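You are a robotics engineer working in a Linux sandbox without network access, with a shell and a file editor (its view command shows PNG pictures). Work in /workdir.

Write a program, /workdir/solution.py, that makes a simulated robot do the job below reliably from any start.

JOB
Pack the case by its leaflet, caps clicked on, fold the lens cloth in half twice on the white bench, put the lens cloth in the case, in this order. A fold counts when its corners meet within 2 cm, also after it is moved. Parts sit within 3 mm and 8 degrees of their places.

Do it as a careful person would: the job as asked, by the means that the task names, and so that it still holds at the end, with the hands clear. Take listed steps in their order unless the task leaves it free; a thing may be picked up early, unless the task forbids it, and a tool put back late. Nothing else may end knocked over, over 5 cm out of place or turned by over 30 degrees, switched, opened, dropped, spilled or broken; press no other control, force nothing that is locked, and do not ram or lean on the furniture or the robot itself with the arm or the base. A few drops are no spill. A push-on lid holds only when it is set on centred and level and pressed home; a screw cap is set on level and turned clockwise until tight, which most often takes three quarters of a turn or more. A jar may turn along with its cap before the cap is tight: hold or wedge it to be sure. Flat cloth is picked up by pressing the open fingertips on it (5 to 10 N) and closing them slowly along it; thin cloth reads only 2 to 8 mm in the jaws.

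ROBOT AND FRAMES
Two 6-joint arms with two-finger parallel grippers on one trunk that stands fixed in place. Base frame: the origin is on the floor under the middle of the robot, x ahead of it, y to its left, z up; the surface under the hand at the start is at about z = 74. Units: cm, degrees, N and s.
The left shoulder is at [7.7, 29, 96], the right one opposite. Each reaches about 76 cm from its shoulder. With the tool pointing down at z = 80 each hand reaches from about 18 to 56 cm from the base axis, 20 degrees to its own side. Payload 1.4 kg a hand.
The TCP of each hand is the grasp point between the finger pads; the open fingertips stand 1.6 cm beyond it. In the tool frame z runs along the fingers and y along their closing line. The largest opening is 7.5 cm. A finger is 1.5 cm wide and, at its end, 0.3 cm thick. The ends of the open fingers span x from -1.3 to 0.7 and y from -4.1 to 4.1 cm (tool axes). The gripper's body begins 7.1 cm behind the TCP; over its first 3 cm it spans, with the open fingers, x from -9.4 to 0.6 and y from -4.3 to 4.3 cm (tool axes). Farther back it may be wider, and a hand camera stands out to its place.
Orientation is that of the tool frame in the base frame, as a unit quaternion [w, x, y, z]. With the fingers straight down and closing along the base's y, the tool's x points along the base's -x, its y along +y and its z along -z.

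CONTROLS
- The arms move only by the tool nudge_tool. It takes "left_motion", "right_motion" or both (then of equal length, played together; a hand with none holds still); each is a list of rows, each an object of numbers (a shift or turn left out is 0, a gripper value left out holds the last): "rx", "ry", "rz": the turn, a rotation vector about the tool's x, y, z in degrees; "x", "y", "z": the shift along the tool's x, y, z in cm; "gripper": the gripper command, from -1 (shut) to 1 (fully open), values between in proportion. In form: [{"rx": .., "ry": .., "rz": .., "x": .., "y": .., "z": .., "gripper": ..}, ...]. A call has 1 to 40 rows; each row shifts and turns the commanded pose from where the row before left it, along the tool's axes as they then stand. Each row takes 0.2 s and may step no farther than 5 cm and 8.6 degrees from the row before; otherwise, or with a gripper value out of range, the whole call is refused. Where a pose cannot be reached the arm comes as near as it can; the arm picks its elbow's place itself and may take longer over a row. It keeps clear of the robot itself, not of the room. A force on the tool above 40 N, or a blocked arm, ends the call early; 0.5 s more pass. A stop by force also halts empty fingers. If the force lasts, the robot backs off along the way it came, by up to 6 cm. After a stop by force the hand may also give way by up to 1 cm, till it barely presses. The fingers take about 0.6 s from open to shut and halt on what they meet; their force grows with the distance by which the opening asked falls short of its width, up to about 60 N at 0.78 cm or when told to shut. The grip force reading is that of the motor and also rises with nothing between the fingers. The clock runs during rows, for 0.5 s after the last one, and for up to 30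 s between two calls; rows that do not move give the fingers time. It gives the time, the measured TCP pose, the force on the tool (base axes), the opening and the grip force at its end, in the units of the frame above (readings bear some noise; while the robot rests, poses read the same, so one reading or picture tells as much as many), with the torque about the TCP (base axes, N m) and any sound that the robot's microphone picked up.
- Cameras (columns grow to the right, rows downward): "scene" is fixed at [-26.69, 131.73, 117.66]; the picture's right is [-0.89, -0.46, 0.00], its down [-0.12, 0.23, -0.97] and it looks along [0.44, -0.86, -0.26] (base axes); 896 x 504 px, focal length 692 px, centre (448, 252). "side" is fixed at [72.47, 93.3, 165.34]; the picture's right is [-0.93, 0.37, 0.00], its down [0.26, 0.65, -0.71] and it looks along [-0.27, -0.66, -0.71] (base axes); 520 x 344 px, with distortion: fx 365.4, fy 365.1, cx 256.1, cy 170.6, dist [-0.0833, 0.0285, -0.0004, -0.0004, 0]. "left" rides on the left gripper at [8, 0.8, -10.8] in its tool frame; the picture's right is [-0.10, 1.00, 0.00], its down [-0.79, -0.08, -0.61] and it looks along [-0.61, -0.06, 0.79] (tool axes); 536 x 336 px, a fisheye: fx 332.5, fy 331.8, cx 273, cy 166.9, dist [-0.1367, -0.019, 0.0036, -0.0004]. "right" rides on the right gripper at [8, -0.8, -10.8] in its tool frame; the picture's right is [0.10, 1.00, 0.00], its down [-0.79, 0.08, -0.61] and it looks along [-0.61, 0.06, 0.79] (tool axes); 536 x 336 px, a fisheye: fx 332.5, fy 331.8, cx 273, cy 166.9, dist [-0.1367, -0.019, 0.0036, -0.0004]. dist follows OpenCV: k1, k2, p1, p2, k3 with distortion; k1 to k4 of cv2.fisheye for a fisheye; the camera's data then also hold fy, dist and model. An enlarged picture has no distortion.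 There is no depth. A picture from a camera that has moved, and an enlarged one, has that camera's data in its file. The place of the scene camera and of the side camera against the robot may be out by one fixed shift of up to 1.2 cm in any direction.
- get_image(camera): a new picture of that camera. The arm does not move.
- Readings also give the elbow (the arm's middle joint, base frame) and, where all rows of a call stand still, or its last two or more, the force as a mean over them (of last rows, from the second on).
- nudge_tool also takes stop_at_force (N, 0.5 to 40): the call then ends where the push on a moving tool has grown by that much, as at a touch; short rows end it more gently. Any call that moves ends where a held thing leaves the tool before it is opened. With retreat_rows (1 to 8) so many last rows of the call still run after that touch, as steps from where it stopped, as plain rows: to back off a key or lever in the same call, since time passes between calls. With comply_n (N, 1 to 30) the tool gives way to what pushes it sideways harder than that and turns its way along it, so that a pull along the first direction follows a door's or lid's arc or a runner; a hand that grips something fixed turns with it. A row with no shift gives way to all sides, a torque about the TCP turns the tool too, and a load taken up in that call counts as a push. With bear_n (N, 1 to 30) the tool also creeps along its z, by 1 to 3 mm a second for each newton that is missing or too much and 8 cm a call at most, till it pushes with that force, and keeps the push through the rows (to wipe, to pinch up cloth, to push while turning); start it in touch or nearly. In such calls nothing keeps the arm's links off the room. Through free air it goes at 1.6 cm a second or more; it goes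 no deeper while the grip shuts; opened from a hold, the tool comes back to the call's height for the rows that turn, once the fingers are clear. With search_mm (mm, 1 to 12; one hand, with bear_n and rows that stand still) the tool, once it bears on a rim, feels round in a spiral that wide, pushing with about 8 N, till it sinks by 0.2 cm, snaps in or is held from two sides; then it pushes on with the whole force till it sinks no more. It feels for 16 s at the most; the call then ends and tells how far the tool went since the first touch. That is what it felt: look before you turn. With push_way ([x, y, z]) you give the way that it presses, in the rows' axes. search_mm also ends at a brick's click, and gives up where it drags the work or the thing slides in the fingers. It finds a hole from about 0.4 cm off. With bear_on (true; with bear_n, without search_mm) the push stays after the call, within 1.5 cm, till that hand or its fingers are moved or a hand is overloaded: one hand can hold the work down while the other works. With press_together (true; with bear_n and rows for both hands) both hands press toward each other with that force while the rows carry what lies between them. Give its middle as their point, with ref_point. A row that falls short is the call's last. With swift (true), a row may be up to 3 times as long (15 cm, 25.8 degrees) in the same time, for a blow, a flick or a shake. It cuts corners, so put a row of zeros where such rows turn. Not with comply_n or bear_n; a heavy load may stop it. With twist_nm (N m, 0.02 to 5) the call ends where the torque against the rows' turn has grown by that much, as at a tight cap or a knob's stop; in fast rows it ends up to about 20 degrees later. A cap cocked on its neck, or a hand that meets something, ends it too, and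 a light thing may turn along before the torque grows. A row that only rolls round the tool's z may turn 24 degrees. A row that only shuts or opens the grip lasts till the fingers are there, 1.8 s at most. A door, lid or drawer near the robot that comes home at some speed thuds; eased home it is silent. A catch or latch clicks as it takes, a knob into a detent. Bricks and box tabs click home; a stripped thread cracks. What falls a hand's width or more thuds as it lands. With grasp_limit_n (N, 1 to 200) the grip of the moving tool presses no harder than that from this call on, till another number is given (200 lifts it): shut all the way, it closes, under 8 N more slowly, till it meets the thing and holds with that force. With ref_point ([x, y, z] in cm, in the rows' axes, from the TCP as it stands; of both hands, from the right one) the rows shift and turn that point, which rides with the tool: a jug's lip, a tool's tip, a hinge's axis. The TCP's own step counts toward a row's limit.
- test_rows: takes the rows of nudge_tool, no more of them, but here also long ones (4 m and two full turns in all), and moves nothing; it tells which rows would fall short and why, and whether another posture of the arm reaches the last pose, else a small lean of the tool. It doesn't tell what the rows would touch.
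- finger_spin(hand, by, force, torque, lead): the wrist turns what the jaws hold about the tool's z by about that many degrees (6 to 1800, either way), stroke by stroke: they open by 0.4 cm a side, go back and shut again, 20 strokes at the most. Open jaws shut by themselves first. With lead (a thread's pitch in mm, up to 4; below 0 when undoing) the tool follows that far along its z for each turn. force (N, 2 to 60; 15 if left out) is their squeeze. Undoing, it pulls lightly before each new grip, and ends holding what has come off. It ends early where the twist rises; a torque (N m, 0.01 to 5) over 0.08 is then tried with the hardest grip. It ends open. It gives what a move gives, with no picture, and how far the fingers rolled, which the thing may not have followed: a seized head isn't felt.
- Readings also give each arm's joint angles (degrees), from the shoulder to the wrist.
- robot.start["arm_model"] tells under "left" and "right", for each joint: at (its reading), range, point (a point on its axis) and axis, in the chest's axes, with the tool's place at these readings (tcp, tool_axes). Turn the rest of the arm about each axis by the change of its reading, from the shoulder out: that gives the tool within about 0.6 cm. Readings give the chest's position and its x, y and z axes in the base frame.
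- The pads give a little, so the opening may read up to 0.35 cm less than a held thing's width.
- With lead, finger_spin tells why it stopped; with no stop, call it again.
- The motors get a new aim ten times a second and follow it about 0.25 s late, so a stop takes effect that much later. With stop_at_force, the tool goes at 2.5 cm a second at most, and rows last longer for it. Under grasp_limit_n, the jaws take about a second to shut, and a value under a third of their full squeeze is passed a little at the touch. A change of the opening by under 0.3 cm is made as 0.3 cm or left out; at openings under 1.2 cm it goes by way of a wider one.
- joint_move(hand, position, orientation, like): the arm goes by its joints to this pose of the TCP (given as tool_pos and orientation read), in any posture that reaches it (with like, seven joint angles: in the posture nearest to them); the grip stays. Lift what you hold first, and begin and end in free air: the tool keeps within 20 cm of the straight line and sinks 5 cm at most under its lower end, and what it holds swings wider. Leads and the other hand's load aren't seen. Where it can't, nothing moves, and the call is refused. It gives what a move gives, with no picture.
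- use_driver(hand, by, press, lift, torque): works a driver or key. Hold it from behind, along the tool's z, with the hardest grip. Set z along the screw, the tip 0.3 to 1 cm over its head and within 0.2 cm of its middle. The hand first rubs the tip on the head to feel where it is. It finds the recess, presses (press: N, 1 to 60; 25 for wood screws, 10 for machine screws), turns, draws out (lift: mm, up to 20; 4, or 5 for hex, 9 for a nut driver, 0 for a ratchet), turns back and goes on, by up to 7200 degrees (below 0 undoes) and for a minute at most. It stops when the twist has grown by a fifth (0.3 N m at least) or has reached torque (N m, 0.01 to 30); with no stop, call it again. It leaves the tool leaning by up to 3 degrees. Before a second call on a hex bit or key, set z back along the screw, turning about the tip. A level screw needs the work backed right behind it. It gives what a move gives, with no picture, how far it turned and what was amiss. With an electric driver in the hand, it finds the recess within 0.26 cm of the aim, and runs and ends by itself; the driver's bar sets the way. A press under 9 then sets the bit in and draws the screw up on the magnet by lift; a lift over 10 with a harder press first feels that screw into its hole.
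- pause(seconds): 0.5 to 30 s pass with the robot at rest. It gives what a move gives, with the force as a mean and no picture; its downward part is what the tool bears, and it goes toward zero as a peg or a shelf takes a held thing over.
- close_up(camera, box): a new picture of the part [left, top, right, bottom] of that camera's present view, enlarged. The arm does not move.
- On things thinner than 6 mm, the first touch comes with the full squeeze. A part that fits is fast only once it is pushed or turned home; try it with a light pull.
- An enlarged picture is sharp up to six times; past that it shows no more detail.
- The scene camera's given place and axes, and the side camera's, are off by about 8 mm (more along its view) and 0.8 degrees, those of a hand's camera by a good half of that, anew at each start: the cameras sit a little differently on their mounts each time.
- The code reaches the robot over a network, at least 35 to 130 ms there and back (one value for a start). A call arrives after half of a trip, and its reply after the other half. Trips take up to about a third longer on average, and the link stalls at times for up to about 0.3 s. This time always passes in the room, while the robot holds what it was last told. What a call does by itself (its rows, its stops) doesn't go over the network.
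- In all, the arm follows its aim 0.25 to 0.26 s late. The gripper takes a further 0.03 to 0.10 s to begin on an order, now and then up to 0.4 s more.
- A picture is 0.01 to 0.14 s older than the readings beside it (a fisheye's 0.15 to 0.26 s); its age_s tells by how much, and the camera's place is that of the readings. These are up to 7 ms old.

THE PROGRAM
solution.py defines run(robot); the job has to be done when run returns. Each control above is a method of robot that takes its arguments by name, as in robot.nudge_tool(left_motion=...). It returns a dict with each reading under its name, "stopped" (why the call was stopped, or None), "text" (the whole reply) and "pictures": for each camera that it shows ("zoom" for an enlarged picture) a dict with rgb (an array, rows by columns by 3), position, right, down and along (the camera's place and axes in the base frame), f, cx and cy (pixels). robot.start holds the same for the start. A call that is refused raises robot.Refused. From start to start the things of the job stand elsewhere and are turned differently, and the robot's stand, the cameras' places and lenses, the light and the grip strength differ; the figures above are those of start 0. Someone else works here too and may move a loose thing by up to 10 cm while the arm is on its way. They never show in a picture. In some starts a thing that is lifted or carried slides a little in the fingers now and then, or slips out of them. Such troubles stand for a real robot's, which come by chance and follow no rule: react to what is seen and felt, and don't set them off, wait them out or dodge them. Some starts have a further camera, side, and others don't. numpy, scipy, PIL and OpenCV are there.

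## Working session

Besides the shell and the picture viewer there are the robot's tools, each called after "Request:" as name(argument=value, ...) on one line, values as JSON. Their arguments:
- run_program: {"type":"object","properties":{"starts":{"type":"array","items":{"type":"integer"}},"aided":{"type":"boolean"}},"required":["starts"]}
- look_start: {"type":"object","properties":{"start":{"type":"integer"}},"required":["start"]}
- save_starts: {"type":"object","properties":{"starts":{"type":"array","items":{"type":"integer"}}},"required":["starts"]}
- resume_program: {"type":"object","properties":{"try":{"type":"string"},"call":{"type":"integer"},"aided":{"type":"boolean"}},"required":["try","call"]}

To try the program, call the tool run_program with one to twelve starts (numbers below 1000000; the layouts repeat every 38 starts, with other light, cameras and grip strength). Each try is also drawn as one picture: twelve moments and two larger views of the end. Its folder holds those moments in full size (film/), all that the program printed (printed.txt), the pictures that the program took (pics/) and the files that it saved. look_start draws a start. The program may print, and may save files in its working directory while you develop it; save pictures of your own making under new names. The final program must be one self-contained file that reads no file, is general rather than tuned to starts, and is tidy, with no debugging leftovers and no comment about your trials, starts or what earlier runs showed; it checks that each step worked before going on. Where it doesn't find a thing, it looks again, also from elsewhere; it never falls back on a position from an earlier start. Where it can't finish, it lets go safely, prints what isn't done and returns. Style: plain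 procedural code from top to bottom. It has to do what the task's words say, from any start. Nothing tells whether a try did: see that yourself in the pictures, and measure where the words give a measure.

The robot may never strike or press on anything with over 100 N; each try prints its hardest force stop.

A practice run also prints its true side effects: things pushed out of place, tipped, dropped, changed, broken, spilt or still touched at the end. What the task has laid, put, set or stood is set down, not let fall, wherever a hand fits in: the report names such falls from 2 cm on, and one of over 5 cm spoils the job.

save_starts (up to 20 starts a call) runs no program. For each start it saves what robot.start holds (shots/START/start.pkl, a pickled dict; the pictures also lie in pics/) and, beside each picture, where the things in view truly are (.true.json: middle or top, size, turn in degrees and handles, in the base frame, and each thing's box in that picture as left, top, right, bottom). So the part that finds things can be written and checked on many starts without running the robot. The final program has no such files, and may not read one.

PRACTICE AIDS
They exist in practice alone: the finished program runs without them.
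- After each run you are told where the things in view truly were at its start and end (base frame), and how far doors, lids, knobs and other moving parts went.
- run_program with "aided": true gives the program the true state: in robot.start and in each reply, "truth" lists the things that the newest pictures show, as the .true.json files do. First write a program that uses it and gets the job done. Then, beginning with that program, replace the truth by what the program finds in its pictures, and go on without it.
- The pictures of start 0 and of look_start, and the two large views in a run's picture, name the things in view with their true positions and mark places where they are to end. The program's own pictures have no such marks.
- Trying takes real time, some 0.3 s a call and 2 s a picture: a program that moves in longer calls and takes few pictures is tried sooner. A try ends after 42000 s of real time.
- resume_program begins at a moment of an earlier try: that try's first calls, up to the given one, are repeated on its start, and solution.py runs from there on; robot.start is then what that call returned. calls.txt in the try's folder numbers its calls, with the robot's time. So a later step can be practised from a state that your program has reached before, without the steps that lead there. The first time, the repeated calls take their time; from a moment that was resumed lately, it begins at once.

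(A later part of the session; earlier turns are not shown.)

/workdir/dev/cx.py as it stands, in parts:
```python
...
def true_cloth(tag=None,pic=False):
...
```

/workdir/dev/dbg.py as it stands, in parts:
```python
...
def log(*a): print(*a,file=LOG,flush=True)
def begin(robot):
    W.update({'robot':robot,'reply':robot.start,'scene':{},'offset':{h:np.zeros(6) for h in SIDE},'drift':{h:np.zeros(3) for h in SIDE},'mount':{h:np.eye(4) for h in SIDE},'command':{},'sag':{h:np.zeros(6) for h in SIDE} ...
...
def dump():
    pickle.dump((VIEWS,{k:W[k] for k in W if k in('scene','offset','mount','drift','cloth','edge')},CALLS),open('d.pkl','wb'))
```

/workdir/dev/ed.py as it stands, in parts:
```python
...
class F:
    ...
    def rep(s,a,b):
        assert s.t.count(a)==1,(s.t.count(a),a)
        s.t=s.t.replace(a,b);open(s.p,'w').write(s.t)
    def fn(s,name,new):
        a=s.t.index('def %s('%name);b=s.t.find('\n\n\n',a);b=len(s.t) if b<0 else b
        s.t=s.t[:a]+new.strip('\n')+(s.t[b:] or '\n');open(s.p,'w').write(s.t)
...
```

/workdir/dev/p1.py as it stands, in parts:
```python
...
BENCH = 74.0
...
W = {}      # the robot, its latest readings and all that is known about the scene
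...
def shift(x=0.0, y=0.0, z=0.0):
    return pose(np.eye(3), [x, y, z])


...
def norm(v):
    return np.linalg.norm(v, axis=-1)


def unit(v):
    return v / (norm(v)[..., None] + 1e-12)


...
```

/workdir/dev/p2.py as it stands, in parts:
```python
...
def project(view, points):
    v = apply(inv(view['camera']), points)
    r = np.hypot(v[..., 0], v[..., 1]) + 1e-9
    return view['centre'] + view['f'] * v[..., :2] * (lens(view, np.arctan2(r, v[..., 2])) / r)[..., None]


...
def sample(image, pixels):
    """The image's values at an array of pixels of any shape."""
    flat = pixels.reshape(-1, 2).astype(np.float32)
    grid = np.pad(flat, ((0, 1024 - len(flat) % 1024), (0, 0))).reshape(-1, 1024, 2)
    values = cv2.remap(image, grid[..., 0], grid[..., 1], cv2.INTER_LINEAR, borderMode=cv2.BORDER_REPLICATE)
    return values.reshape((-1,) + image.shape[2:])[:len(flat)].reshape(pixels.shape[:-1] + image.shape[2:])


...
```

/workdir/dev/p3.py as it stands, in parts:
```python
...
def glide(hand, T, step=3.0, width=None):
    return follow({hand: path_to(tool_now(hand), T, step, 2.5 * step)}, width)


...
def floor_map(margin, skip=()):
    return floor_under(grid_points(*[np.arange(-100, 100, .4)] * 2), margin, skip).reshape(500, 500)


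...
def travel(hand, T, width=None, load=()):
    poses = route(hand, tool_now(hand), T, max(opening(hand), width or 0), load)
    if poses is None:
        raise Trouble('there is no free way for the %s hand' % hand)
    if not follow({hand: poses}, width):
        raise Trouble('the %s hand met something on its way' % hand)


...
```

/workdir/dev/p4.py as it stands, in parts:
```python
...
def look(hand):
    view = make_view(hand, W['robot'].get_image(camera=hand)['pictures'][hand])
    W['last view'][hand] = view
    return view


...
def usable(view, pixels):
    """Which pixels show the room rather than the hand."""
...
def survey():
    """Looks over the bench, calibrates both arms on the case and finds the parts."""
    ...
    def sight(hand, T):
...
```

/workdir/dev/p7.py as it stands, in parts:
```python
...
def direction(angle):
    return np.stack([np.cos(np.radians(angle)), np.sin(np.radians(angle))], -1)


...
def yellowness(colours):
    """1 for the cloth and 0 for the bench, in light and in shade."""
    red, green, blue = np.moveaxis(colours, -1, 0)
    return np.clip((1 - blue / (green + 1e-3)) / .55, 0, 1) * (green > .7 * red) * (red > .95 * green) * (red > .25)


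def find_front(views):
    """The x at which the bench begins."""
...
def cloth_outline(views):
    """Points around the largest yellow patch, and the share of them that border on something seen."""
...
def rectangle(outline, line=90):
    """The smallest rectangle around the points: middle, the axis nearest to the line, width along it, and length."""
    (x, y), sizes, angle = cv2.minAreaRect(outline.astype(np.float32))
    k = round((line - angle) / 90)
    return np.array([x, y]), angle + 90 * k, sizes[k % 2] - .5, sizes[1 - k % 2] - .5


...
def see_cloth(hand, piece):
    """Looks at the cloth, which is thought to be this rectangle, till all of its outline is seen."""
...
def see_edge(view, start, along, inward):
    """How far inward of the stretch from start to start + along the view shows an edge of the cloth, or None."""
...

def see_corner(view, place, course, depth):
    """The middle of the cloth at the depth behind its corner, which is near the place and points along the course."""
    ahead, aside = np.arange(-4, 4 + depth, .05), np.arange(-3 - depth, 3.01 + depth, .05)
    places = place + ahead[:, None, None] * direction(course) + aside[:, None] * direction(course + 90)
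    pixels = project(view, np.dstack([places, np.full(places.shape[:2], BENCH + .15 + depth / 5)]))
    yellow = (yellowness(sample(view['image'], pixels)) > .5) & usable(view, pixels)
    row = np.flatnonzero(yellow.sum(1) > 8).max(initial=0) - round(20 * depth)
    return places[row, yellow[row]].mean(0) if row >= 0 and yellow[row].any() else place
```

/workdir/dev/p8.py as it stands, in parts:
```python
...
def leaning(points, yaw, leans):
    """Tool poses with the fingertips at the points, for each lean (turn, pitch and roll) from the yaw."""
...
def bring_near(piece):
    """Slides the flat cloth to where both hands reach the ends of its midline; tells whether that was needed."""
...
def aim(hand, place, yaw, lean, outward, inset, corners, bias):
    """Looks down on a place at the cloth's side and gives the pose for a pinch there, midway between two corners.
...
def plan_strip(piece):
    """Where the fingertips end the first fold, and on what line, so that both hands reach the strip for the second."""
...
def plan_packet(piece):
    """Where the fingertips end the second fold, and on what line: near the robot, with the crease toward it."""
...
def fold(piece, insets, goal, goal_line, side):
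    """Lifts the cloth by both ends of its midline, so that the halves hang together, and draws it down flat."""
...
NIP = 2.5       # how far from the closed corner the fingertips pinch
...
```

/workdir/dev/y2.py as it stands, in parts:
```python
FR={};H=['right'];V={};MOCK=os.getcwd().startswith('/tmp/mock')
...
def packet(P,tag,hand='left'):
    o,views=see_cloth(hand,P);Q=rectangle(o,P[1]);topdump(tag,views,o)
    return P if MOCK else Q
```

```bash
cd /workdir/dev; cat p8.py; for f in dbg.py cx.py rx.py y0.py y2.py x22.py mk.sh; do echo "#### $f"; cat $f; done
```

```text
# ---------------------------------------------------------------- handling the cloth

TIP = shift(.7, 0, 1.6)     # the corner of the fingertips that meets the bench
INSET = 1.2                 # how far from the cloth's side the fingertips pinch
LEANS = np.array([(turn, pitch, roll) for turn in range(-36, 37, 12) for pitch in range(-15, 46, 10)
                  for roll in range(-45, 61, 15)], float)
UPRIGHT = LEANS[(LEANS[:, 2] == 0) & (LEANS[:, 1] > 0)]
BIAS = {True: dict(left=.15, right=.15), False: dict(left=.3, right=.3)}
NO_WAY = 50                 # the cost of what cannot be done
# Ways of the fingertips: distance to the side on which the cloth comes to lie, and height.
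HOVER = np.array([(0, 0), (0, 7)])
LIFT = np.array([(0, 0), (0, 15.5)])
LAY = np.array([(20, 14.5), (19, 12.2), (14, 10.3), (9, 7), (5, 3.5), (0, 1.2)])


def leaning(points, yaw, leans):
    """Tool poses with the fingertips at the points, for each lean (turn, pitch and roll) from the yaw."""
    turn, pitch, roll = np.reshape(leans, (-1, 3)).T
    R = Rotation.from_euler('ZXY', np.c_[yaw + turn, roll, 180 - pitch], degrees=True).as_matrix()
    poses = np.tile(np.eye(4), np.shape(points)[:-1] + (len(R), 1, 1))
    poses[..., :3, :3], poses[..., :3, 3] = R, np.asarray(points)[..., None, :] - R @ TIP[:3, 3]
    return poses


def way_points(places, line, side, way):
    """The points of a way that ends at each of the places; side is 1 on the left of the line and -1 on its right."""
    xy = np.reshape(places, (-1, 1, 2)) + side * way[:, :1] * direction(line + 90)
    return np.dstack([xy, np.broadcast_to(BENCH + way[:, 1], xy.shape[:2])])


def lean_costs(hand, points, yaw, leans, liked=(0, 15, 0), fence=(0, np.inf)):
    """What each lean costs at each point; much if out of reach, in the way of things, or beyond the fence.

    The fence keeps the hands apart. It is given by its bearing and its distance from the fingertips.
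    """
    hull = hand_points(5)[::2] - TIP[:3, 3]
    cloud = hull[hull[:, 2] < -3] @ leaning(np.zeros(3), yaw, leans)[:, :3, :3].transpose(0, 2, 1)
    room = joint_room(hand, leaning(points, yaw, leans))
    free = (room > -8) & ((cloud[..., :2] @ direction(fence[0])).max(1) < fence[1])
    index = np.nonzero(free)
    cloud = points[index[:-1]][:, None] + cloud[index[-1]]
    free[index] = (on_map(W['floor'], cloud) < cloud[..., 2] - 1).all(1)
    return (3 * np.exp(-np.maximum(room, -8) / 3) + NO_WAY * (room < 0) + 9 * NO_WAY * ~free
            + (((leans - liked) / (25, 50, 45)) ** 2).sum(1))


def line_ends(middles, line, span):
    """Place, yaw and fence of each hand on a line: far apart both face along it, close together they face each other."""
    left, right = (middles + s * span / 2 * direction(line) for s in (1, -1))
    if span > 20:
        return {'right': (right, line, (line, 7.5)), 'left': (left, line, (line + 180, span - 9))}
    return {'right': (right, line, (line, span / 2 - .6)), 'left': (left, line + 180, (line + 180, span / 2 - .6))}


def lean_pair(point, line, span, liked):
    """The cost and the poses of the best leans for both hands around a point, with each wrist clear of the other arm."""
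    costs, poses, wrists = [], [], []
    for hand, (place, yaw, fence) in line_ends(point[:2], line, span).items():
        cost = lean_costs(hand, np.r_[place, point[2]][None], yaw, LEANS, liked[hand], fence)[0]
        good = cost.argsort()[:120]
        costs.append(cost[good])
        poses.append(leaning(np.r_[place, point[2]], yaw, LEANS[good]))
        wrists.append((poses[-1] @ [-4.4, 0, -16.6, 1])[:, :2])
    gaps = []
    for wrist, other, shoulder in ((wrists[0][:, None], wrists[1], (6, 30)), (wrists[1], wrists[0][:, None], (6, -30))):
        arm = other - shoulder
        share = np.clip(((wrist - shoulder) * arm).sum(-1) / (arm * arm).sum(-1), 0, 1)
        gaps.append(norm(wrist - shoulder - share[..., None] * arm))
    cost = costs[0][:, None] + costs[1] + np.exp(np.minimum(17.5 - np.minimum(*gaps), 6))
    i, j = np.unravel_index(cost.argmin(), cost.shape)
    return cost[i, j], {'right': poses[0][i], 'left': poses[1][j]}


def both_cost(middles, line, span, way):
    """For each middle the cost of having both hands upright on the line, at the heights of the way."""
    return sum(lean_costs(hand, way_points(places, line, 1, way), yaw, UPRIGHT, fence=fence).mean(1).min(-1)
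               for hand, (places, yaw, fence) in line_ends(middles, line, span).items())


def lay_cost(end, line, span, side):
    """The cost of drawing the hanging cloth down till the fingertips are around the end."""
    return np.mean([lean_pair(point, line, span, dict.fromkeys(SIDE, (0, 25, 0)))[0]
                    for point in way_points(end, line, side, LAY[[0, 3, -1]])[0]])


def free_places(line, width, length, step=2.0):
    """Middles at which such a rectangle lies on the bench, clear of all things."""
    middles = grid_points(np.arange(W['front'] + 6, 62, step), np.arange(-40, 40, step))[:, :2]
    ground = spots((middles[:, None], line, width, length), *grid_points(*[np.linspace(-1, 1, 15)] * 2).T[:2])
    return middles[((on_map(W['floor'], ground) == BENCH) & (ground[..., 0] > W['front'])).all(1)]


def cheapest(options, what):
    """The rest of the option whose first entry, its cost, is the lowest."""
    best = min(options, key=lambda option: option[0], default=[np.inf])
    note(('cost', what, round(best[0], 1)))
    if best[0] > NO_WAY / 3:
        raise Trouble('there is no way to ' + what)
    return best[1:]


def fingertips(hand):
    return (tool_now(hand) @ TIP)[:3, 3]


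def set_all_fingers(hands, widths):
    return send({hand: [joints_for(hand, W['command'][hand])] * len(widths) for hand in hands}, widths)


def bear_down(hand, force):
    for _ in range(3):
        height = fingertips(hand)[2]
        press(hand, TIP, force)
        if height - fingertips(hand)[2] < .6:
            break


def pinch(downs, width, force):
    """Presses each hand's open fingertips on the cloth at its pose and closes them along it; gives the thinnest hold."""
    for hand, down in downs.items():
        glide(hand, shift(z=.8) @ down, 1.5)
        settle(hand, shift(z=.8) @ down, within=(.2, .2, .4, .7, .7, 3))
        glide(hand, shift(z=-.2) @ down, .4)
        bear_down(hand, force)
        W['squeeze'][hand] = 200
    if not set_all_fingers(downs, np.r_[np.arange(width, 1.2, -.35), 0, 0]):
        for hand in downs:
            press(hand, TIP, force)
        set_all_fingers(downs, [0, 0])
    for hand in downs:
        press(hand, TIP, 0)
    return min(map(opening, downs))


def unpinch(hands, width, force):
    """Opens the fingers, on the cloth with the force so that its ridge is spread flat, and lifts them off."""
    for hand in hands if force else ():
        bear_down(hand, force)
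    set_all_fingers(hands, np.r_[np.arange(1.3, width, .4), width, width])
    follow({hand: path_to(tool_now(hand), shift(z=6) @ tool_now(hand), 1.5, least=6)[:6] for hand in hands})


def slide(piece, goal, goal_line):
    """Draws the flat cloth over the bench under both fingertips, till its middle lies at the goal."""
    middle, line, width, length = piece
    steps = np.linspace(0, 1, 3 + int(max(norm(goal - middle), abs(goal_line - line) / 3) / 1.5))
    frames = np.array([pose(rot([0, 0, line - 90 + k * (goal_line - line)]), [*(middle + k * (goal - middle)), BENCH])
                       for k in steps])
    options = []
    for x, y, _ in grid_points(np.array([-1, 0, 1]) * (length / 2 - 5), np.array([-1, 0, 1]) * (width / 2 - 5.5)):
        way = apply(frames[-1], [x, y, 0]) - apply(frames[0], [x, y, 0])
        lead = unit(way) @ (apply(frames[0], [x, y, 0]) - frames[0][:3, 3])
        for hand in SIDE:
            for yaw in range(-180, 180, 30):
                for pitch in (5, 20, 35):
                    poses = frames @ tool([x, y, 0], yaw, pitch) @ inv(TIP)
                    room, cloud = joint_room(hand, poses).min(), placed_points(poses, hand_points(6)[::2])
                    if room > 2 and (on_map(W['floor'], cloud) < cloud[..., 2] + 1).all():
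                        options.append((-norm(way) - lead + pitch / 10 + 20 / room, hand, poses))
    hand, poses = cheapest(options, 'slide the cloth into reach')
    use(hand)
    travel(hand, shift(z=2) @ poses[0], 6)
    settle(hand, shift(z=.6) @ poses[0], within=(.5, .5, .4, .6, .6, 5))
    follow({hand: [poses[0]] * 8 + list(poses)}, bear_n=3)
    lag = (poses[-1] @ TIP)[:2, 3] - fingertips(hand)[:2]       # the soft wrist stays behind by about as much each time
    follow({hand: path_to(tool_now(hand), shift(*lag) @ poses[-1], least=8)}, bear_n=3)
    glide(hand, shift(z=4) @ tool_now(hand), 1.5)


def bring_near(piece):
    """Slides the flat cloth to where both hands reach the ends of its midline; tells whether that was needed."""
    middle, line, width, length = piece
    now, options = both_cost(middle, line, width - 2 * INSET, HOVER)[0], []
    for goal_line in range(70, 111, 10):
        middles = free_places(goal_line, width - 1, length - 1, 1.5)
        cost = both_cost(middles, goal_line, width - 2 * INSET, HOVER) + norm(middles - middle) / 40
        options += [(c + abs(goal_line - line) / 100, m, goal_line) for c, m in zip(cost, middles)]
    goal, goal_line = cheapest(options + [(now - .8, middle, line)], 'reach the cloth with both hands')
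    if goal is not middle:
        slide(piece, goal, goal_line)
    return goal is not middle


# ---------------------------------------------------------------- folding

def aim(hand, place, yaw, lean, outward, inset, corners, bias):
    """Looks down on a place at the cloth's side and gives the pose for a pinch there, midway between two corners.

    outward is the bearing of that side, and each corner is given by its place and the bearing in which it points.
    """
    down = leaning(np.r_[place, BENCH], yaw, lean)[0]
    travel(hand, shift(z=7) @ down, 4.2)
    view, out, along = look(hand), direction(outward), direction(outward + 90)
    first, second = (see_corner(view, *corner, 0) for corner in corners)
    edge = see_edge(view, place + inset * out - 2.5 * along, 5 * along, -out)
    across = unit(second - first)
    offset = np.linalg.solve([across, -out], [across @ ((first + second) / 2 - place) + bias, edge or 0])
    note(('aim', hand, first, second, offset @ np.c_[across, -out]))
    return shift(*offset) @ down


def move_line(point, line, span, liked):
    """Brings the fingertips of both hands together onto a line around a point; tells whether they still hold the cloth."""
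    left, right = fingertips('left'), fingertips('right')
    start, start_line, ways = (left + right) / 2, bearing(left - right), {hand: [tool_now(hand)] for hand in SIDE}
    for k in np.linspace(0, 1, 2 + int(max(norm(point - start) / 6, abs(line - start_line) / 15)))[1:]:
        cost, poses = lean_pair(start + k * (point - start), start_line + k * (line - start_line), span, liked)
        note(('pair', cost))
        for hand, way in paths_to({hand: way[-1] for hand, way in ways.items()}, poses, 1.5, 4).items():
            ways[hand] += way
    return follow({hand: way[1:] for hand, way in ways.items()}) and min(map(opening, SIDE)) > .06


def plan_strip(piece):
    """Where the fingertips end the first fold, and on what line, so that both hands reach the strip for the second."""
    middle, line, width, length = piece
    options = []
    for goal_line in range(-20, 31, 10):
        middles = free_places(goal_line, width + 1, length / 2 + 3)
        again = both_cost(middles, goal_line + 90, length / 2 - 1.8, HOVER) + norm(middles - middle) / 100
        for i in again.argsort()[:12]:
            end = middles[i] - (length / 4 - 2.3) * direction(goal_line + 90)
            options.append((again[i] + lay_cost(end, goal_line, width - 2 * INSET, 1) + abs(goal_line) / 100, end, goal_line))
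    return cheapest(options, 'lay down the folded cloth')


def plan_packet(piece):
    """Where the fingertips end the second fold, and on what line: near the robot, with the crease toward it."""
    middle, line, width, length = piece
    middles, options = free_places(90, width + 3, length / 2 + 10), []
    ends = middles - [length / 4 + 1.7, 0]
    cost = both_cost(ends, 90, width - 1.8, HOVER) + norm(ends - [W['front'], W['scene']['case'][1, 3]]) / 15
    for i in cost.argsort()[:15]:
        options.append((cost[i] + lay_cost(ends[i], 90, width - 1.8, -1), ends[i], 90))
    return cheapest(options, 'lay down the twice folded cloth')


def fold(piece, insets, goal, goal_line, side):
    """Lifts the cloth by both ends of its midline, so that the halves hang together, and draws it down flat."""
    middle, line, width, length = piece
    leans, downs = {}, {}
    park('left')
    centre = middle + (insets['right'] - insets['left']) / 2 * direction(line)
    for hand, (place, yaw, fence) in line_ends(centre, line, width - sum(insets.values())).items():
        leans[hand] = UPRIGHT[lean_costs(hand, way_points(place, 0, 1, HOVER), yaw, UPRIGHT, fence=fence)[0].sum(0).argmin()]
        end = SIDE[hand] if width > 20 else 1
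        corners = [(spots(piece, k, end), line + end * 90 - 90 + k * end * -45) for k in (side, -side)]
        downs[hand] = aim(hand, place, yaw, leans[hand], fence[0] + 180, insets[hand], corners, BIAS[width > 20][hand])
    downs = vary(downs)
    note(('fold', goal, goal_line, side, *leans.values()))
    if pinch(downs, 4.2, 8) < .08:
        raise Trouble('the hands did not get the cloth')
    note('pinched')
    left, right = fingertips('left'), fingertips('right')
    moves = [((left + right) / 2 + [0, 0, LIFT[1, 1]], bearing(left - right))]
    for point, line in moves + [(point, goal_line) for point in way_points(goal, goal_line, side, LAY)[0]]:
        if not move_line(point, line, norm(left - right) - .3, leans):
            raise Trouble('the cloth slipped from the fingers')
        note('step%d' % (point[2] - BENCH))
    unpinch(SIDE, 3.5, 0)
    note('rel')
    park('right')
    W['active'] = 'left'
    return goal + side * (length / 4 - 2.3) * direction(goal_line + 90), goal_line + 90, length / 2, width


# ---------------------------------------------------------------- bringing the folded cloth into the case

NIP = 2.5       # how far from the closed corner the fingertips pinch
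TRAIL = 10.0    # how far behind the fingertips lies the point about which the dragged cloth turns
LANE = -21.0    # the x, in the case's frame, along which it passes the case


def drag_way(place, course, reach):
    """Points of the fingertips and courses that draw the cloth along the front of the case and slantwise into the bay.

    The cloth's middle is reach behind the fingertips.
    """
    case = W['scene']['case']
    slant = direction(45)
    pivot = apply(inv(case), np.r_[place - TRAIL * direction(course), BENCH])[:2]
    stations = [(LANE, min(pivot[1] - 8, CASE_HALF[1] + 12)), BAY_MIDDLE + LANE * slant / slant[0],
                BAY_MIDDLE - (TRAIL - reach) * slant]
    stations = stations[2 if pivot[1] - pivot[0] < BAY_MIDDLE[1] + 4 else 1 if pivot[1] < CASE_HALF[1] + 14 else 0:]
    pivots, courses = [pivot], [course - bearing(case[:, 0])]
    for station in stations:
        turn = (bearing(station - pivots[-1]) - courses[-1] + 180) % 360 - 180
        swing, run = 1 + int(abs(turn) / 9), 1 + int(norm(station - pivots[-1]) / 2)
        pivots += [pivots[-1]] * swing + list(np.linspace(pivots[-1], station, run + 1)[1:])
        courses += list(courses[-1] + turn * np.minimum(np.arange(1, swing + run + 1) / swing, 1))
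    xy = np.array(pivots) + TRAIL * direction(np.array(courses))
    outside = (abs(xy) - CASE_HALF).max(1)
    heights = np.interp(outside, [4, 8], [CASE_RIM + 1.5, 1.6])
    return apply(case, np.c_[xy, heights]), np.array(courses) + bearing(case[:, 0])


def plan_drag(points, courses):
    """The hand, its pose for the pinch and its poses along as much of the way as is best done with one hold."""
    holds = []
    for hand in SIDE:
        for flip in (0, 180):
            along = np.array([lean_costs(hand, p[None], c + flip, LEANS, (0, 20, 0))[0] for p, c in zip(points, courses)])
            take = np.array([lean_costs(hand, way_points(p[:2], 0, 1, HOVER), c + flip, UPRIGHT, (0, 20, 0))[0].mean(0)
                             for p, c in zip(points, courses)]) + (UPRIGHT[:, 0] / 12) ** 2 + 9 * (points[:, 2:] > BENCH + 2)
            holds.append((hand, flip, along, take))
    rest = np.zeros(len(points))
    for i in range(len(points) - 2, -1, -1):
        options = [(2 + take[i].min() + np.maximum.accumulate(along[i:].min(1))[1:] + rest[i + 1:], hand, flip, along, take)
                   for hand, flip, along, take in holds]
        cost, hand, flip, along, take = min(options, key=lambda option: option[0].min())
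        rest[i] = cost.min()
    cheapest([(rest[0] - 4,)], 'bring the cloth to the case')
    poses = [leaning(p, c + flip, LEANS[k])[0] for p, c, k in zip(points[:cost.argmin() + 2], courses, along.argmin(1))]
    return hand, leaning(np.r_[points[0, :2], BENCH], courses[0] + flip, UPRIGHT[take[0].argmin()])[0], poses


def stow(piece, course):
    """Draws the folded cloth by its closed corner, which points along the course, into the bay."""
    for _ in range(4):
        middle, line, width, length = piece
        reach = np.hypot(width, length) / 2 - NIP
        place = middle + reach * direction(course)
        points, courses = drag_way(place, course, reach)
        hand, down, poses = plan_drag(points, courses)
        note(('drag', hand, place, course, heading(down), len(poses), len(points)))
        use(hand)
        travel(hand, shift(z=7) @ down, 6)
        down = shift(*(see_corner(look(hand), place, course, NIP) - place)) @ down
        if pinch({hand: down}, 6, 5) < .1:
            raise Trouble('the hand did not get the cloth')
        note('nipped')
        way = sum((path_to(A, B, 1.5, 5) for A, B in zip([tool_now(hand)] + poses[1:], poses[1:])), [])
        for i in range(0, len(way), 12):
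            if not follow({hand: way[i:i + 12]}) or opening(hand) < .08:
                raise Trouble('the cloth slipped from the fingers')
            note('dragged')
        glide(hand, shift(z=BENCH + 1.2 - fingertips(hand)[2]) @ tool_now(hand), .6)
        course = courses[len(poses) - 1]
        piece = fingertips(hand)[:2] - reach * direction(course), course + 45, width, length
        unpinch([hand], 4.5, 0)
        note('left')
        if len(poses) == len(points):
            return piece
        piece = rectangle(see_cloth(hand, piece)[0], course + 45)
        course = piece[1] - 45


#### dbg.py


import pickle,os,time,traceback,inspect,sys
np.set_printoptions(precision=2,suppress=True,linewidth=180)
LOG=open('log.txt','w');VIEWS=[];CALLS=[]
def log(*a): print(*a,file=LOG,flush=True)
def begin(robot):
    W.update({'robot':robot,'reply':robot.start,'scene':{},'offset':{h:np.zeros(6) for h in SIDE},'drift':{h:np.zeros(3) for h in SIDE},'mount':{h:np.eye(4) for h in SIDE},'command':{},'sag':{h:np.zeros(6) for h in SIDE},'squeeze':{h:200 for h in SIDE},'heard':'','last view':{},'open view':{},'active':None})
def pack_view(v):
    v={k:a for k,a in v.items() if k not in('free','hulls')};v['image']=cv2.imencode('.png',(v['image']*v['white']).round().astype(np.uint8))[1];return v
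def who(k=2): return sys._getframe(k).f_code.co_name
_make_view=make_view
def make_view(*a):
    v=_make_view(*a);v['id']=len(VIEWS);v['scene']=dict(W['scene']);v['n']=len(CALLS);VIEWS.append(pack_view(v));CALLS.append(None);return v
_call=call
def call(tool_name,**a):
    r=_call(tool_name,**a);CALLS.append({k:v for k,v in r.items() if k not in('pictures','truth')})
    extra=[l for l in r['text'].split('\n') if l.strip() and not l.startswith(('left_','right_','chest','time_s','left joints allow','right joints allow','stops so far'))]
    if r['stopped'] or extra: log('   !',len(CALLS),r['stopped'],' '.join(extra)[:200])
    return r
_fit=fit
def fit(views,name,guess,spread,reaches):
    r=_fit(views,name,guess,spread,reaches)
    if who() not in('see_case','align','find_parts'): log(f'   fit v{views[0].get("id")} {name} {r[1]:.2f} {r[2]}',between(guess,r[0]),who(3 if who()=='see_part' else 2))
    return r
_settle=settle
def settle(hand,goal,grip=np.eye(4),*a,**k):
    n=len(CALLS);ok=_settle(hand,goal,grip,*a,**k);log('   settle',ok,len(CALLS)-n,miss_of(hand,goal,grip));return ok
_plan_move=plan_move
def plan_move(name,goal):
    r=_plan_move(name,goal);log(len(CALLS),W['reply']['time_s'],'PLAN',name,r[0],'pitch',heading(r[1])[1].round(),'z',r[1][2,3].round(1),r[2],r[3],'' if r[4] is goal else r[4][:3,3]);return r
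_see_held=see_held
def see_held(hand,name,grip,goal_from):
    g,goal=_see_held(hand,name,grip,goal_from);P=tool_now(hand)@g;log('   held-goal',P[:3,3]-goal[:3,3],'tilt',np.degrees(P[:2,2]),np.degrees(goal[:2,2]),who());return g,goal
_rise_over=rise_over
def rise_over(hand,*a):
    r=_rise_over(hand,*a);log('   rise',round(r,2),'w',opening(hand),W['reply'][hand+'_gripper_force']);return r
def dump():
    pickle.dump((VIEWS,{k:W[k] for k in W if k in('scene','offset','mount','drift','cloth','edge')},CALLS),open('d.pkl','wb'))
#### cx.py
import glob
START=int(os.getcwd().split('start')[-1]) if 'start' in os.getcwd() else 0
def save(tag,im): cv2.imwrite(f'z{len(glob.glob("z*.png")):02d}_{tag}.png',im)
def true_cloth(tag=None,pic=False):
    r=W['robot'].get_image(camera='scene');t=[t for t in r.get('truth',[]) if t['name']=='lens cloth']
    if not t: return None
    c=np.array(t[0]['own_corners'])
    if tag: log(tag,c.round(1).tolist(),'open',t[0]['lies_open'],'top',t[0]['top_z'],'gaps',np.array([norm(c[i]-c[i-1]) for i in range(4)]).round(1))
    if pic:
        p=r['pictures']['scene'];e=np.r_[c.mean(0)[:2],79]-p['position'];u=p['cx']+p['f']*(e@p['right'])/(e@p['along']);v=p['cy']+p['f']*(e@p['down'])/(e@p['along']);u=int(np.clip(u,130,766));v=int(np.clip(v,80,424))
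        save(tag,W['robot'].close_up(camera='scene',box=[u-130,v-80,u+130,v+80])['pictures']['zoom']['rgb'][...,::-1])
    return c
def shot(tag,hand):
    v=look(hand);save(tag+hand[0],(v['image']*v['white']).clip(0,255).astype(np.uint8)[:,60:480,::-1]);return v
def topdump(tag,views,outline):
    im,seen=top_view(views);im=(im[...,::-1]*190).clip(0,255).astype(np.uint8);c=outline.mean(0);i,j=int((c[0]-10)/CELL),int((c[1]+55)/CELL)
    im=np.pad(im,((90,90),(90,90),(0,0)))[i+20:i+160,j+20:j+160][::-1,::-1];save(tag,cv2.resize(im,None,fx=2,fy=2))
    R=rectangle(outline);log(tag,'rect',R[0],np.array(R[1:]),len(views))
def spread(tag,pic=False):
    c=true_cloth(None if not pic else tag,pic);d=norm(c[:,None]-c[None]);log('  ',tag,'adj',np.array([d[i,i-1] for i in range(4)]).round(1),'diag',round(d[0,2],1),round(d[1,3],1),'mean',c.mean(0).round(1));return c
#### rx.py
def resume(robot,run):
    begin(robot);_,S,_=pickle.load(open(f'/workdir/runs/{run}/d.pkl','rb'));W.update(S);W['front']=W['scene']['case'][0,3]-28.3
    for h in SIDE: anchor(h,read_pose(h))
    for h in SIDE:
        if opening(h)>7: W['open view'][h]=look(h)
def state(tag,hands=SIDE,pic=False):
    true_cloth(tag,pic);log('   tips',*[fingertips(h) for h in hands],*[opening(h) for h in hands],*[np.array(W['reply'][h+'_wrist_force']) for h in hands])
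#### y0.py
def note(tag): pass
FR={};H=['left']
def uv(tag,pic=False):
    r=true_cloth();c=r[:,:2]-FR['o'];d=norm(r[:,None]-r[None])
    if pic: scenepic(tag,(r.mean(0)+fingertips(H[0]))/2)
    t=fingertips(H[0]);log(f'{tag:8s} u',(c@FR['u']).round(1),'v',(c@FR['v']).round(1),'z',(r[:,2]-74).round(1),'max',d.max().round(1),'w',opening(H[0]),'tip',np.r_[(t[:2]-FR['o'])@np.c_[FR['u'],FR['v']],t[2]-74].round(1));return r
def scenepic(tag,at,cam=None,half=(110,95)):
    cam=cam or ('side' if 'side' in W['robot'].start.get('pictures',{}) and 0 else 'scene')
    p=W['robot'].get_image(camera=cam)['pictures'][cam];e=at-p['position'];u=p['cx']+p['f']*(e@p['right'])/(e@p['along']);v=p['cy']+p['f']*(e@p['down'])/(e@p['along']);h,w=p['rgb'].shape[:2];a,b=half;u=int(np.clip(u,a,w-a));v=int(np.clip(v,b,h-b))
    save(tag,W['robot'].close_up(camera=cam,box=[u-a,v-b,u+a,v+b])['pictures']['zoom']['rgb'][...,::-1])
def zoom(tag,r=7,back=2,hand=None):
    hand=hand or H[0];v=look(hand);z=close_look(v,apply(tool_now(hand),[back,0,1.0]),r);save(tag,(z['image']*z['white']).clip(0,255).astype(np.uint8)[...,::-1])
def touch(hand,down,force):
    glide(hand,shift(z=1.2)@down,1.5);settle(hand,shift(z=1.2)@down,within=(.2,.2,.4,.7,.7,3));glide(hand,shift(z=-.2)@down,.4);bear_down(hand,force);W['squeeze'][hand]=200
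def sweep(hand,C,widths,offsets):
    return send({hand:[joints_for(hand,shift(*o)@C) for o in offsets]},widths)
#### y2.py
FR={};H=['right'];V={};MOCK=os.getcwd().startswith('/tmp/mock')
def uv(tag,pic=False):
    r=true_cloth()
    if r is None: log(tag,'no truth');return
    c=r[:,:2]-r[:,:2].mean(0);d=norm(r[:,None]-r[None]);u=FR['u'];v=FR['v']
    if FR.get('follow'): u=unit(fingertips(W['active'])[:2]-r[:,:2].mean(0));v=np.array([-u[1],u[0]]);tag+=' %4d'%bearing(u)
    if pic: scenepic(tag,r.mean(0)+[0,0,5 if r[:,2].mean()>76 else 2],half=(90,80))
    log(f'{tag:12s} u',(c@u).round(1),'v',(c@v).round(1),'z',(r[:,2]-74).round(1),'max',d.max().round(1) if d.max()<15 else np.array([d[0,3],d[1,2]]).round(1),'w',opening('left'),opening('right'),len(CALLS));return r
def note(tag):
    if type(tag)==tuple:
        if tag[0] in('fold','drag','cost') or tag[0]=='pair' and tag[1]>6: log(*tag)
    elif 'u' in FR:
        if tag in('pinched','step15','rel','nipped','dragged','left'): uv(tag)
        if tag=='pinched' and FR.get('second'): zoom('E',7,0,'left')
        if tag=='nipped': zoom('O',8,0,W['active'])
def vary(downs): return downs
def packet(P,tag,hand='left'):
    o,views=see_cloth(hand,P);Q=rectangle(o,P[1]);topdump(tag,views,o)
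    return P if MOCK else Q
#### x22.py
def run(robot):
    begin(robot)
    try:
        views=survey();o,whole=cloth_outline(views);W['front']=find_front(views)
        for name in ORDER:
            if MOCK: W['scene'][name]=goal_of(name)
            else: pack(name)
        dump();log('PACKED call',len(CALLS))
        W['floor']=floor_map(1.5);P=rectangle(o)
        for attempt in range(4):
            o,views=see_cloth('left',P);P=rectangle(o)
            if attempt==3 or not bring_near(P): break
        true_cloth('flat');end,line=plan_strip(P);FR.update(u=direction(line+180),v=direction(line+90))
        Q=packet(fold(P,dict(left=1.2,right=1.2),end,line,1),'strip');dump();log('STRIP call',len(CALLS),Q)
        FR.update(u=direction(0),v=direction(90),second=1)
        Q=packet(fold(Q,dict(left=.6,right=1.2),*plan_packet(Q),-1),'packet');dump();log('PACKET call',len(CALLS),Q)
        FR['follow']=1
        Q=stow(Q,Q[1]+45);packet(Q,'bay','right');true_cloth('end');park('right')
    except Exception: log(traceback.format_exc());print('FAILED',traceback.format_exc()[-100:])
    dump()
#### mk.sh
#!/bin/bash
cd /workdir/dev; cat "$@" > /workdir/solution.py; python3 -m py_compile /workdir/solution.py
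```

```bash
cd /workdir/dev; cat mock.py | head -80; cat last.sh zv.py; python3 - <<'E'
from ed import F
f=F('p7.py')
f.fn('see_corner','''def see_corner(view, place, course, depth):
    """The middle of the cloth at the depth behind its corner, which is near the place and points along the course.

    None if the corner is not in plain sight.
    """
    ahead, aside = np.arange(-4, 4 + depth, .05), np.arange(-3 - depth, 3.01 + depth, .05)
    places = place + ahead[:, None, None] * direction(course) + aside[:, None] * direction(course + 90)
    pixels = project(view, np.dstack([places, np.full(places.shape[:2], BENCH + .15 + depth / 5)]))
    seen = usable(view, pixels)
    yellow = (yellowness(sample(view['image'], pixels)) > .5) & seen
    row = np.flatnonzero(yellow.sum(1) > 8).max(initial=0)
    if not 20 * depth < row < len(ahead) - 10 or yellow[row, [0, -1]].any():
        return None
    if not seen[norm(places - places[row, yellow[row]].mean(0)) < .8].all():
        return None
    row -= round(20 * depth)
    return places[row, yellow[row]].mean(0) if yellow[row].any() else None
''')
f=F('p8.py')
f.fn('aim','''def aim(hand, place, yaw, lean, outward, inset, corners, bias):
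    """Looks down on a place at the cloth's side and gives the pose for a pinch there, midway between two corners.

    outward is the bearing of that side, and each corner is given by its place and the bearing in which it points.
    """
    down, out, along = leaning(np.r_[place, BENCH], yaw, lean)[0], direction(outward), direction(outward + 90)
    for height in (7, 12, 17):
        travel(hand, shift(z=height) @ down, 1.5)
        view = look(hand)
        seen = [see_corner(view, *corner, 0) for corner in corners]
        edge = see_edge(view, place + inset * out - 2.5 * along, 5 * along, -out)
        if all(s is not None for s in seen + [edge]):
            break
    first, second = seen if all(s is not None for s in seen) else [corner[0] for corner in corners]
    across = unit(second - first)
    offset = np.linalg.solve([across, -out], [across @ ((first + second) / 2 - place) + bias, edge or 0])
    note(('aim', hand, height, *seen, offset @ np.c_[across, -out]))
    return shift(*offset) @ down
''')
f.rep("glide(hand, shift(z=.8) @ down, 1.5)\n","glide(hand, shift(z=.8) @ down, 1.5, width)\n")
f.rep('''        travel(hand, shift(z=7) @ down, 6)
        down = shift(*(see_corner(look(hand), place, course, NIP) - place)) @ down
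''','''        travel(hand, shift(z=7) @ down, 6)
        seen = see_corner(look(hand), place, course, NIP)
        down = down if seen is None else shift(*(seen - place)) @ down
''')
E
cat > x23.py <<'E'
_note=note
def note(tag):
    if type(tag)==tuple and tag[0]=='aim':
        c=true_cloth()
        log(*tag[:3],*[None if s is None else (s-c[norm(c[:,:2]-s).argmin(),:2]) for s in tag[3:5]],tag[5]) if c is not None else log(*tag)
    elif tag in('dragged',): pass
    else: _note(tag)
def run(robot):
    begin(robot)
    try:
        views=survey();o,whole=cloth_outline(views);W['front']=find_front(views)
        W['floor']=floor_map(1.5);P=rectangle(o)
        for attempt in range(4):
            o,views=see_cloth('left',P);P=rectangle(o)
            if attempt==3 or not bring_near(P): break
        dump();log('FLAT call',len(CALLS),P)
        true_cloth('flat');end,line=plan_strip(P);FR.update(u=direction(line+180),v=direction(line+90))
        Q=packet(fold(P,dict(left=1.2,right=1.2),end,line,1),'strip');dump();log('STRIP call',len(CALLS),Q)
        FR.update(u=direction(0),v=direction(90),second=1)
        Q=packet(fold(Q,dict(left=.95,right=1.2),*plan_packet(Q),-1),'packet');dump();log('PACKET call',len(CALLS),Q)
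    except Exception: log(traceback.format_exc());print('FAILED',traceback.format_exc()[-100:])
    dump()
E
./mk.sh p1.py p2.py p3.py p4.py p5.py p6.py p7.py p8.py dbg.py cx.py rx.py y0.py y2.py x23.py; timeout 550 python3 mock.py 23; tail -30 /tmp/mock/log.txt
```

```text
"""kinematic stand-in for the robot, to catch crashes offline: python3 mock.py layout [file]"""
import sys,os,pickle,time,numpy as np,cv2
os.chdir('/workdir');sys.path.insert(0,'dev')
from lay import truth
M={};exec(open('dev/p1.py').read()+open('dev/p2.py').read(),M);globals().update({k:v for k,v in M.items() if k[0]!='_'})
NAMES={'polish tin':'tin','eye loupe':'loupe','lens brush':'brush','dust blower':'blower','swab tube':'swab tube','lens cleaner':'cleaner','cleaner cap':'cleaner cap','swab cap':'swab cap','polish cap':'tin cap','blue case':'case'}
class Robot:
    class Refused(Exception): pass
    def __init__(s,lay):
        s.T=truth(lay);s.scene={NAMES[n]:shift(t['centre'][0],t['centre'][1],74) for n,t in s.T.items() if n in NAMES}
        s.cmd={h:tool([30.6,12.9*SIDE[h],95.9]) for h in SIDE};s.q={h:joints_for(h,s.cmd[h]) for h in SIDE};s.w={h:7.5 for h in SIDE};s.t=0;s.held={};s.n=0
        s.start=s.reply();s.start['truth']=list(s.T.values())
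    def reply(s,text=''):
        r={'stopped':None,'text':text,'time_s':s.t}
        for h in SIDE:
            T=forward(h,s.q[h]);r.update({h+'_tool_pos':T[:3,3],h+'_orientation':np.roll(Rotation.from_matrix(T[:3,:3]).as_quat(),1),h+'_width':s.w[h],h+'_joint angles':np.insert(s.q[h],2,0),h+'_wrist_force':np.zeros(3),h+'_gripper_force':0,h+'_moment':np.zeros(3)})
        return r
    def floor(s,n,P):
        c=apply(inv(s.scene['case']),P[:3,3])
        if n+' cap' not in SHAPE and n not in POCKET:
            b={'tin cap':'tin','swab cap':'swab tube','cleaner cap':'cleaner'}[n]
            if norm(s.scene[b][:2,3]-P[:2,3])<1: return s.scene[b][2,3]+{'tin':2.4,'swab tube':5.9,'cleaner':6.0}[b]
        if (abs(c[:2])<CASE_HALF).all(): return 74+(CASE_FLOOR if n in POCKET and norm(c[:2]-POCKET[n][:2])<.3 else FOAM_TOP)
        return 74
    def step(s,h,g=None):
        q=joints_for(h,s.cmd[h])
        if not np.isfinite(q).all(): print('MOCK unreachable',h,s.cmd[h][:3,3]);return
        d=np.array([.15,.9,.3,.45,.45,.4]);q=q-[0,-.15,0,0,0,0];s.q[h]=np.clip(np.clip(s.q[h],q-d,q+d),*LIMITS.T);T=forward(h,s.q[h])
        if h in s.held:
            n,G=s.held[h];P=T@G;f=s.floor(n,P)
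            if P[2,3]<f:
                T=shift(0,0,f-P[2,3])@T;s.q[h]=joints_for(h,T)
            s.scene[n]=T@G
        z=apply(T,[.7,0,1.6])[2]
        if z<74.1: T=shift(0,0,74.1-z)@T;s.q[h]=joints_for(h,T)
        if g is not None:
            w=(g+1)*3.75;s.w[h]=max(w,.2*(z<74.5))
            for n in SHAPE:
                p=apply(inv(s.scene[n]),apply(T,[0,0,.8]));R=SHAPE[n][:,1].max()
                if norm(p[:2])<1.2 and -.3<p[2]<SHAPE[n][:,0].max()+.3 and (h not in s.held or s.held[h][0]==n):
                    if w<2*R:
                        s.w[h]=2*R-.1
                        if h not in s.held: G=inv(T)@s.scene[n];G[1,3]=0;s.held[h]=(n,G)
                    elif h in s.held: del s.held[h];P=s.scene[n];s.scene[n]=shift(P[0,3],P[1,3],s.floor(n,P))
    def nudge_tool(s,left_motion=None,right_motion=None,**k):
        s.n+=1
        for h,rows in (('left',left_motion),('right',right_motion)):
            assert rows is None or 0<len(rows)<=40
            for r in rows or []:
                v=np.array([r.get(a,0) for a in ('x','y','z','rx','ry','rz')]);assert norm(v[:3])<=5 and norm(v[3:])<=8.6,v
                s.cmd[h]=s.cmd[h]@twist(v);s.step(h,r.get('gripper'));s.t+=.2
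        s.t+=.6;return s.reply('heard: snap' if any('cap' in n and s.scene[n][2,3]<s.floor(n,s.scene[n])+.02 and s.scene[n][2,3]>76 for n,_ in s.held.values()) else '')
    def pause(s,seconds): s.t+=seconds;return s.reply()
    def joint_move(s,hand,position,orientation):
        s.cmd[hand]=pose(Rotation.from_quat(np.roll(orientation,-1)).as_matrix(),position);s.step(hand);s.t+=1;return s.reply()
    def cam(s,h):
        z=unit(np.array([-.61,-.06*SIDE[h],.79]));x=unit(np.cross([-.79,-.08*SIDE[h],-.61],z));T=forward(h,s.q[h])
        return {'tool':T,'camera':T@pose(np.array([x,np.cross(z,x),z]).T,[8,.8*SIDE[h],-10.8]),'opening':s.w[h],'f':np.array([332.5,332.5]),'centre':np.array([273,167.]),'dist':np.array([-.1367,-.019,.0036,-.0004]),'image':np.zeros((336,536,3))}
    def draw(s,v):
        v['hulls']=[ConvexHull([[x,k*(v['opening']/2+y),z] for z,xs,ys in ((1.55,(.65,-.8),(0,.3)),(-7.1,(.7,-9.4),(0,2.2))) for x in xs for y in ys]).equations for k in (1,-1)]
        h,w=v['image'].shape[:2];U=np.mgrid[:h,:w][::-1].reshape(2,-1).T.astype(float);i,c=expect(v,U,s.scene)
        d=rays(v,U);o=v['camera'][:3,3];P=o+d*((74-o[2])/d[:,2:]);C=np.array(s.T['lens cloth']['corners'])[:,:2]
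        ins=np.array([np.cross(C[j]-C[j-1],P[:,:2]-C[j-1]) for j in range(4)]);c[(i==-1)&((ins>0).all(0)|(ins<0).all(0))]=COLOUR['cloth']
        c[(i==-1)&(P[:,0]<s.scene['case'][0,3]-31)]=(.3,.6,.8);c[i==-2]=.22
        T=v['camera'];p={'rgb':cv2.GaussianBlur((c.reshape(h,w,3)*170+np.random.randn(h,w,3)*3).clip(0,255),(0,0),.7).astype(np.uint8),'position':T[:3,3],'right':T[:3,0],'down':T[:3,1],'along':T[:3,2],'f':v['f'][0],'cx':v['centre'][0],'cy':v['centre'][1]}
        if v['dist'] is not None: p.update(model='fisheye',dist=v['dist'],fy=v['f'][1])
        return p
    def get_image(s,camera): return {'pictures':{camera:s.draw(s.cam(camera))} if camera in SIDE else {camera:s.draw(s.cam('left'))},'truth':[s.T['lens cloth']]}
    def close_up(s,camera,box):
        if camera not in SIDE: return {'pictures':{'zoom':s.draw(s.cam('left'))}}
        v=s.cam(camera);assert 0<=box[0]<box[2]<=536 and 0<=box[1]<box[3]<=336,box
        z=rays(v,np.array([(box[0]+box[2])/2,(box[1]+box[3])/2]));x=unit(np.cross(v['camera'][:3,1],z));v['camera'][:3,:3]=np.array([x,np.cross(z,x),z]).T
        v.update(dist=None,f=np.full(2,332.*300/(box[2]-box[0])),centre=np.full(2,150.),image=np.zeros((300,300,3)));return {'pictures':{'zoom':s.draw(v)}}
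if __name__=='__main__':
    import warnings;warnings.simplefilter('ignore',DeprecationWarning)
    src=open('solution.py').read();os.makedirs('/tmp/mock',exist_ok=True)
    for lay in sys.argv[1:]:
        os.chdir('/workdir');R=Robot(int(lay));os.chdir('/tmp/mock');G={};exec(compile(src,'/workdir/solution.py','exec'),G);t0=time.time();G['run'](R)
        print('MOCK',lay,'done',R.n,'calls',round(R.t),'s sim',round(time.time()-t0),'s real')
#!/bin/bash
cd /workdir; r=$(ls runs | tail -1); grep -v -e '   fit' -e settle runs/$r/log.txt | cut -c1-200; python3 dev/zv.py ${1:-220} $r
"""python3 dev/zv.py H pattern... : rows of z*.png, one or more per run"""
import sys,glob,cv2,numpy as np
H=int(sys.argv[1]);rows=[]
for pat in sys.argv[2:]:
    run,_,sel=pat.partition(':');fs=sorted(glob.glob(f'/workdir/runs/{run}/z*.png'));fs=[fs[int(i)] for i in sel.split(',')] if sel else fs
    rows.append([])
    for f in fs:
        im=cv2.imread(f);im=cv2.resize(im,None,fx=H/im.shape[0],fy=H/im.shape[0],interpolation=cv2.INTER_AREA)
        cv2.putText(im,f.split('/')[-1][:-4],(3,12),0,.45,(0,0,255),1)
        if sum(i.shape[1] for i in rows[-1])+im.shape[1]>1900: rows.append([])
        rows[-1].append(im)
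w=max(sum(i.shape[1] for i in r) for r in rows if r)
cv2.imwrite('/workdir/v/a.png',np.vstack([np.pad(np.hstack(r),((0,0),(0,w-sum(i.shape[1] for i in r)),(0,0))) for r in rows if r]))
MOCK 23 done 86 calls 264 s sim 38 s real
cost reach the cloth with both hands -0.5
FLAT call 42 (array([50.63, 27.91]), 74.05460357666016, 27.555891036987305, 27.967973709106445)
flat [[40.8, 45.5, 74.1], [33.4, 18.4, 74.1], [60.6, 10.4, 74.1], [68.1, 37.5, 74.1]] open 1.0 top 74.2 gaps [28.4 28.1 28.4 28.1]
cost lay down the folded cloth 2.3
aim right 12 [-0.25  0.16] [ 0.32 -0.06] [-0.1  -0.34]
aim left 7 [-0.37 -0.15] [ 0.17 -0.33] [ 0.25 -0.25]
fold [46.   15.31] 0 1 [ 0. 35.  0.] [ 0. 15.  0.]
   settle True 0 [ 0.05  0.02  0.16  0.16 -0.11  0.15]
   settle True 0 [ 0.05  0.01  0.12 -0.01 -0.15 -0.02]
pinched      u [  9.9  17.3  -9.9 -17.4] v [ 17.6  -9.6 -17.5   9.6] z [0.1 0.1 0.1 0.1] max [28.4 28.4] w 0.2 0.2 58
step15       u [  9.9  17.3  -9.9 -17.4] v [ 17.6  -9.6 -17.5   9.6] z [0.1 0.1 0.1 0.1] max [28.4 28.4] w 0.2 0.2 59
rel          u [  9.9  17.3  -9.9 -17.4] v [ 17.6  -9.6 -17.5   9.6] z [0.1 0.1 0.1 0.1] max [28.4 28.4] w 3.5 3.5 67
strip rect [50.66 27.92] [74.05 27.52 28.  ] 4
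STRIP call 76 (array([46., 20.]), 90, 13.983986854553223, 27.555891036987305)
cost lay down the twice folded cloth 2.8
aim right 17 None None [0.3  2.08]
aim left 17 None None [0.3 0. ]
fold [31.41 20.  ] 90 -1 [ 0. 35.  0.] [ 0. 35.  0.]
   settle False 8 [-0.   -0.01  0.05 -0.02 -0.01 -0.01]
   settle True 0 [ 0.05 -0.02  0.1   0.01 -0.13 -0.  ]
pinched      u [ -9.9 -17.3   9.9  17.4] v [ 17.6  -9.6 -17.5   9.6] z [0.1 0.1 0.1 0.1] max [28.4 28.4] w 0.2 0.2 106
step15       u [ -9.9 -17.3   9.9  17.4] v [ 17.6  -9.6 -17.5   9.6] z [0.1 0.1 0.1 0.1] max [28.4 28.4] w 0.2 0.2 109
rel          u [ -9.9 -17.3   9.9  17.4] v [ 17.6  -9.6 -17.5   9.6] z [0.1 0.1 0.1 0.1] max [28.4 28.4] w 3.5 3.5 117
packet rect [50.59 27.77] [74.48 27.39 27.75] 4
PACKET call 126 (array([36., 20.]), 180, 13.777945518493652, 13.983986854553223)
```

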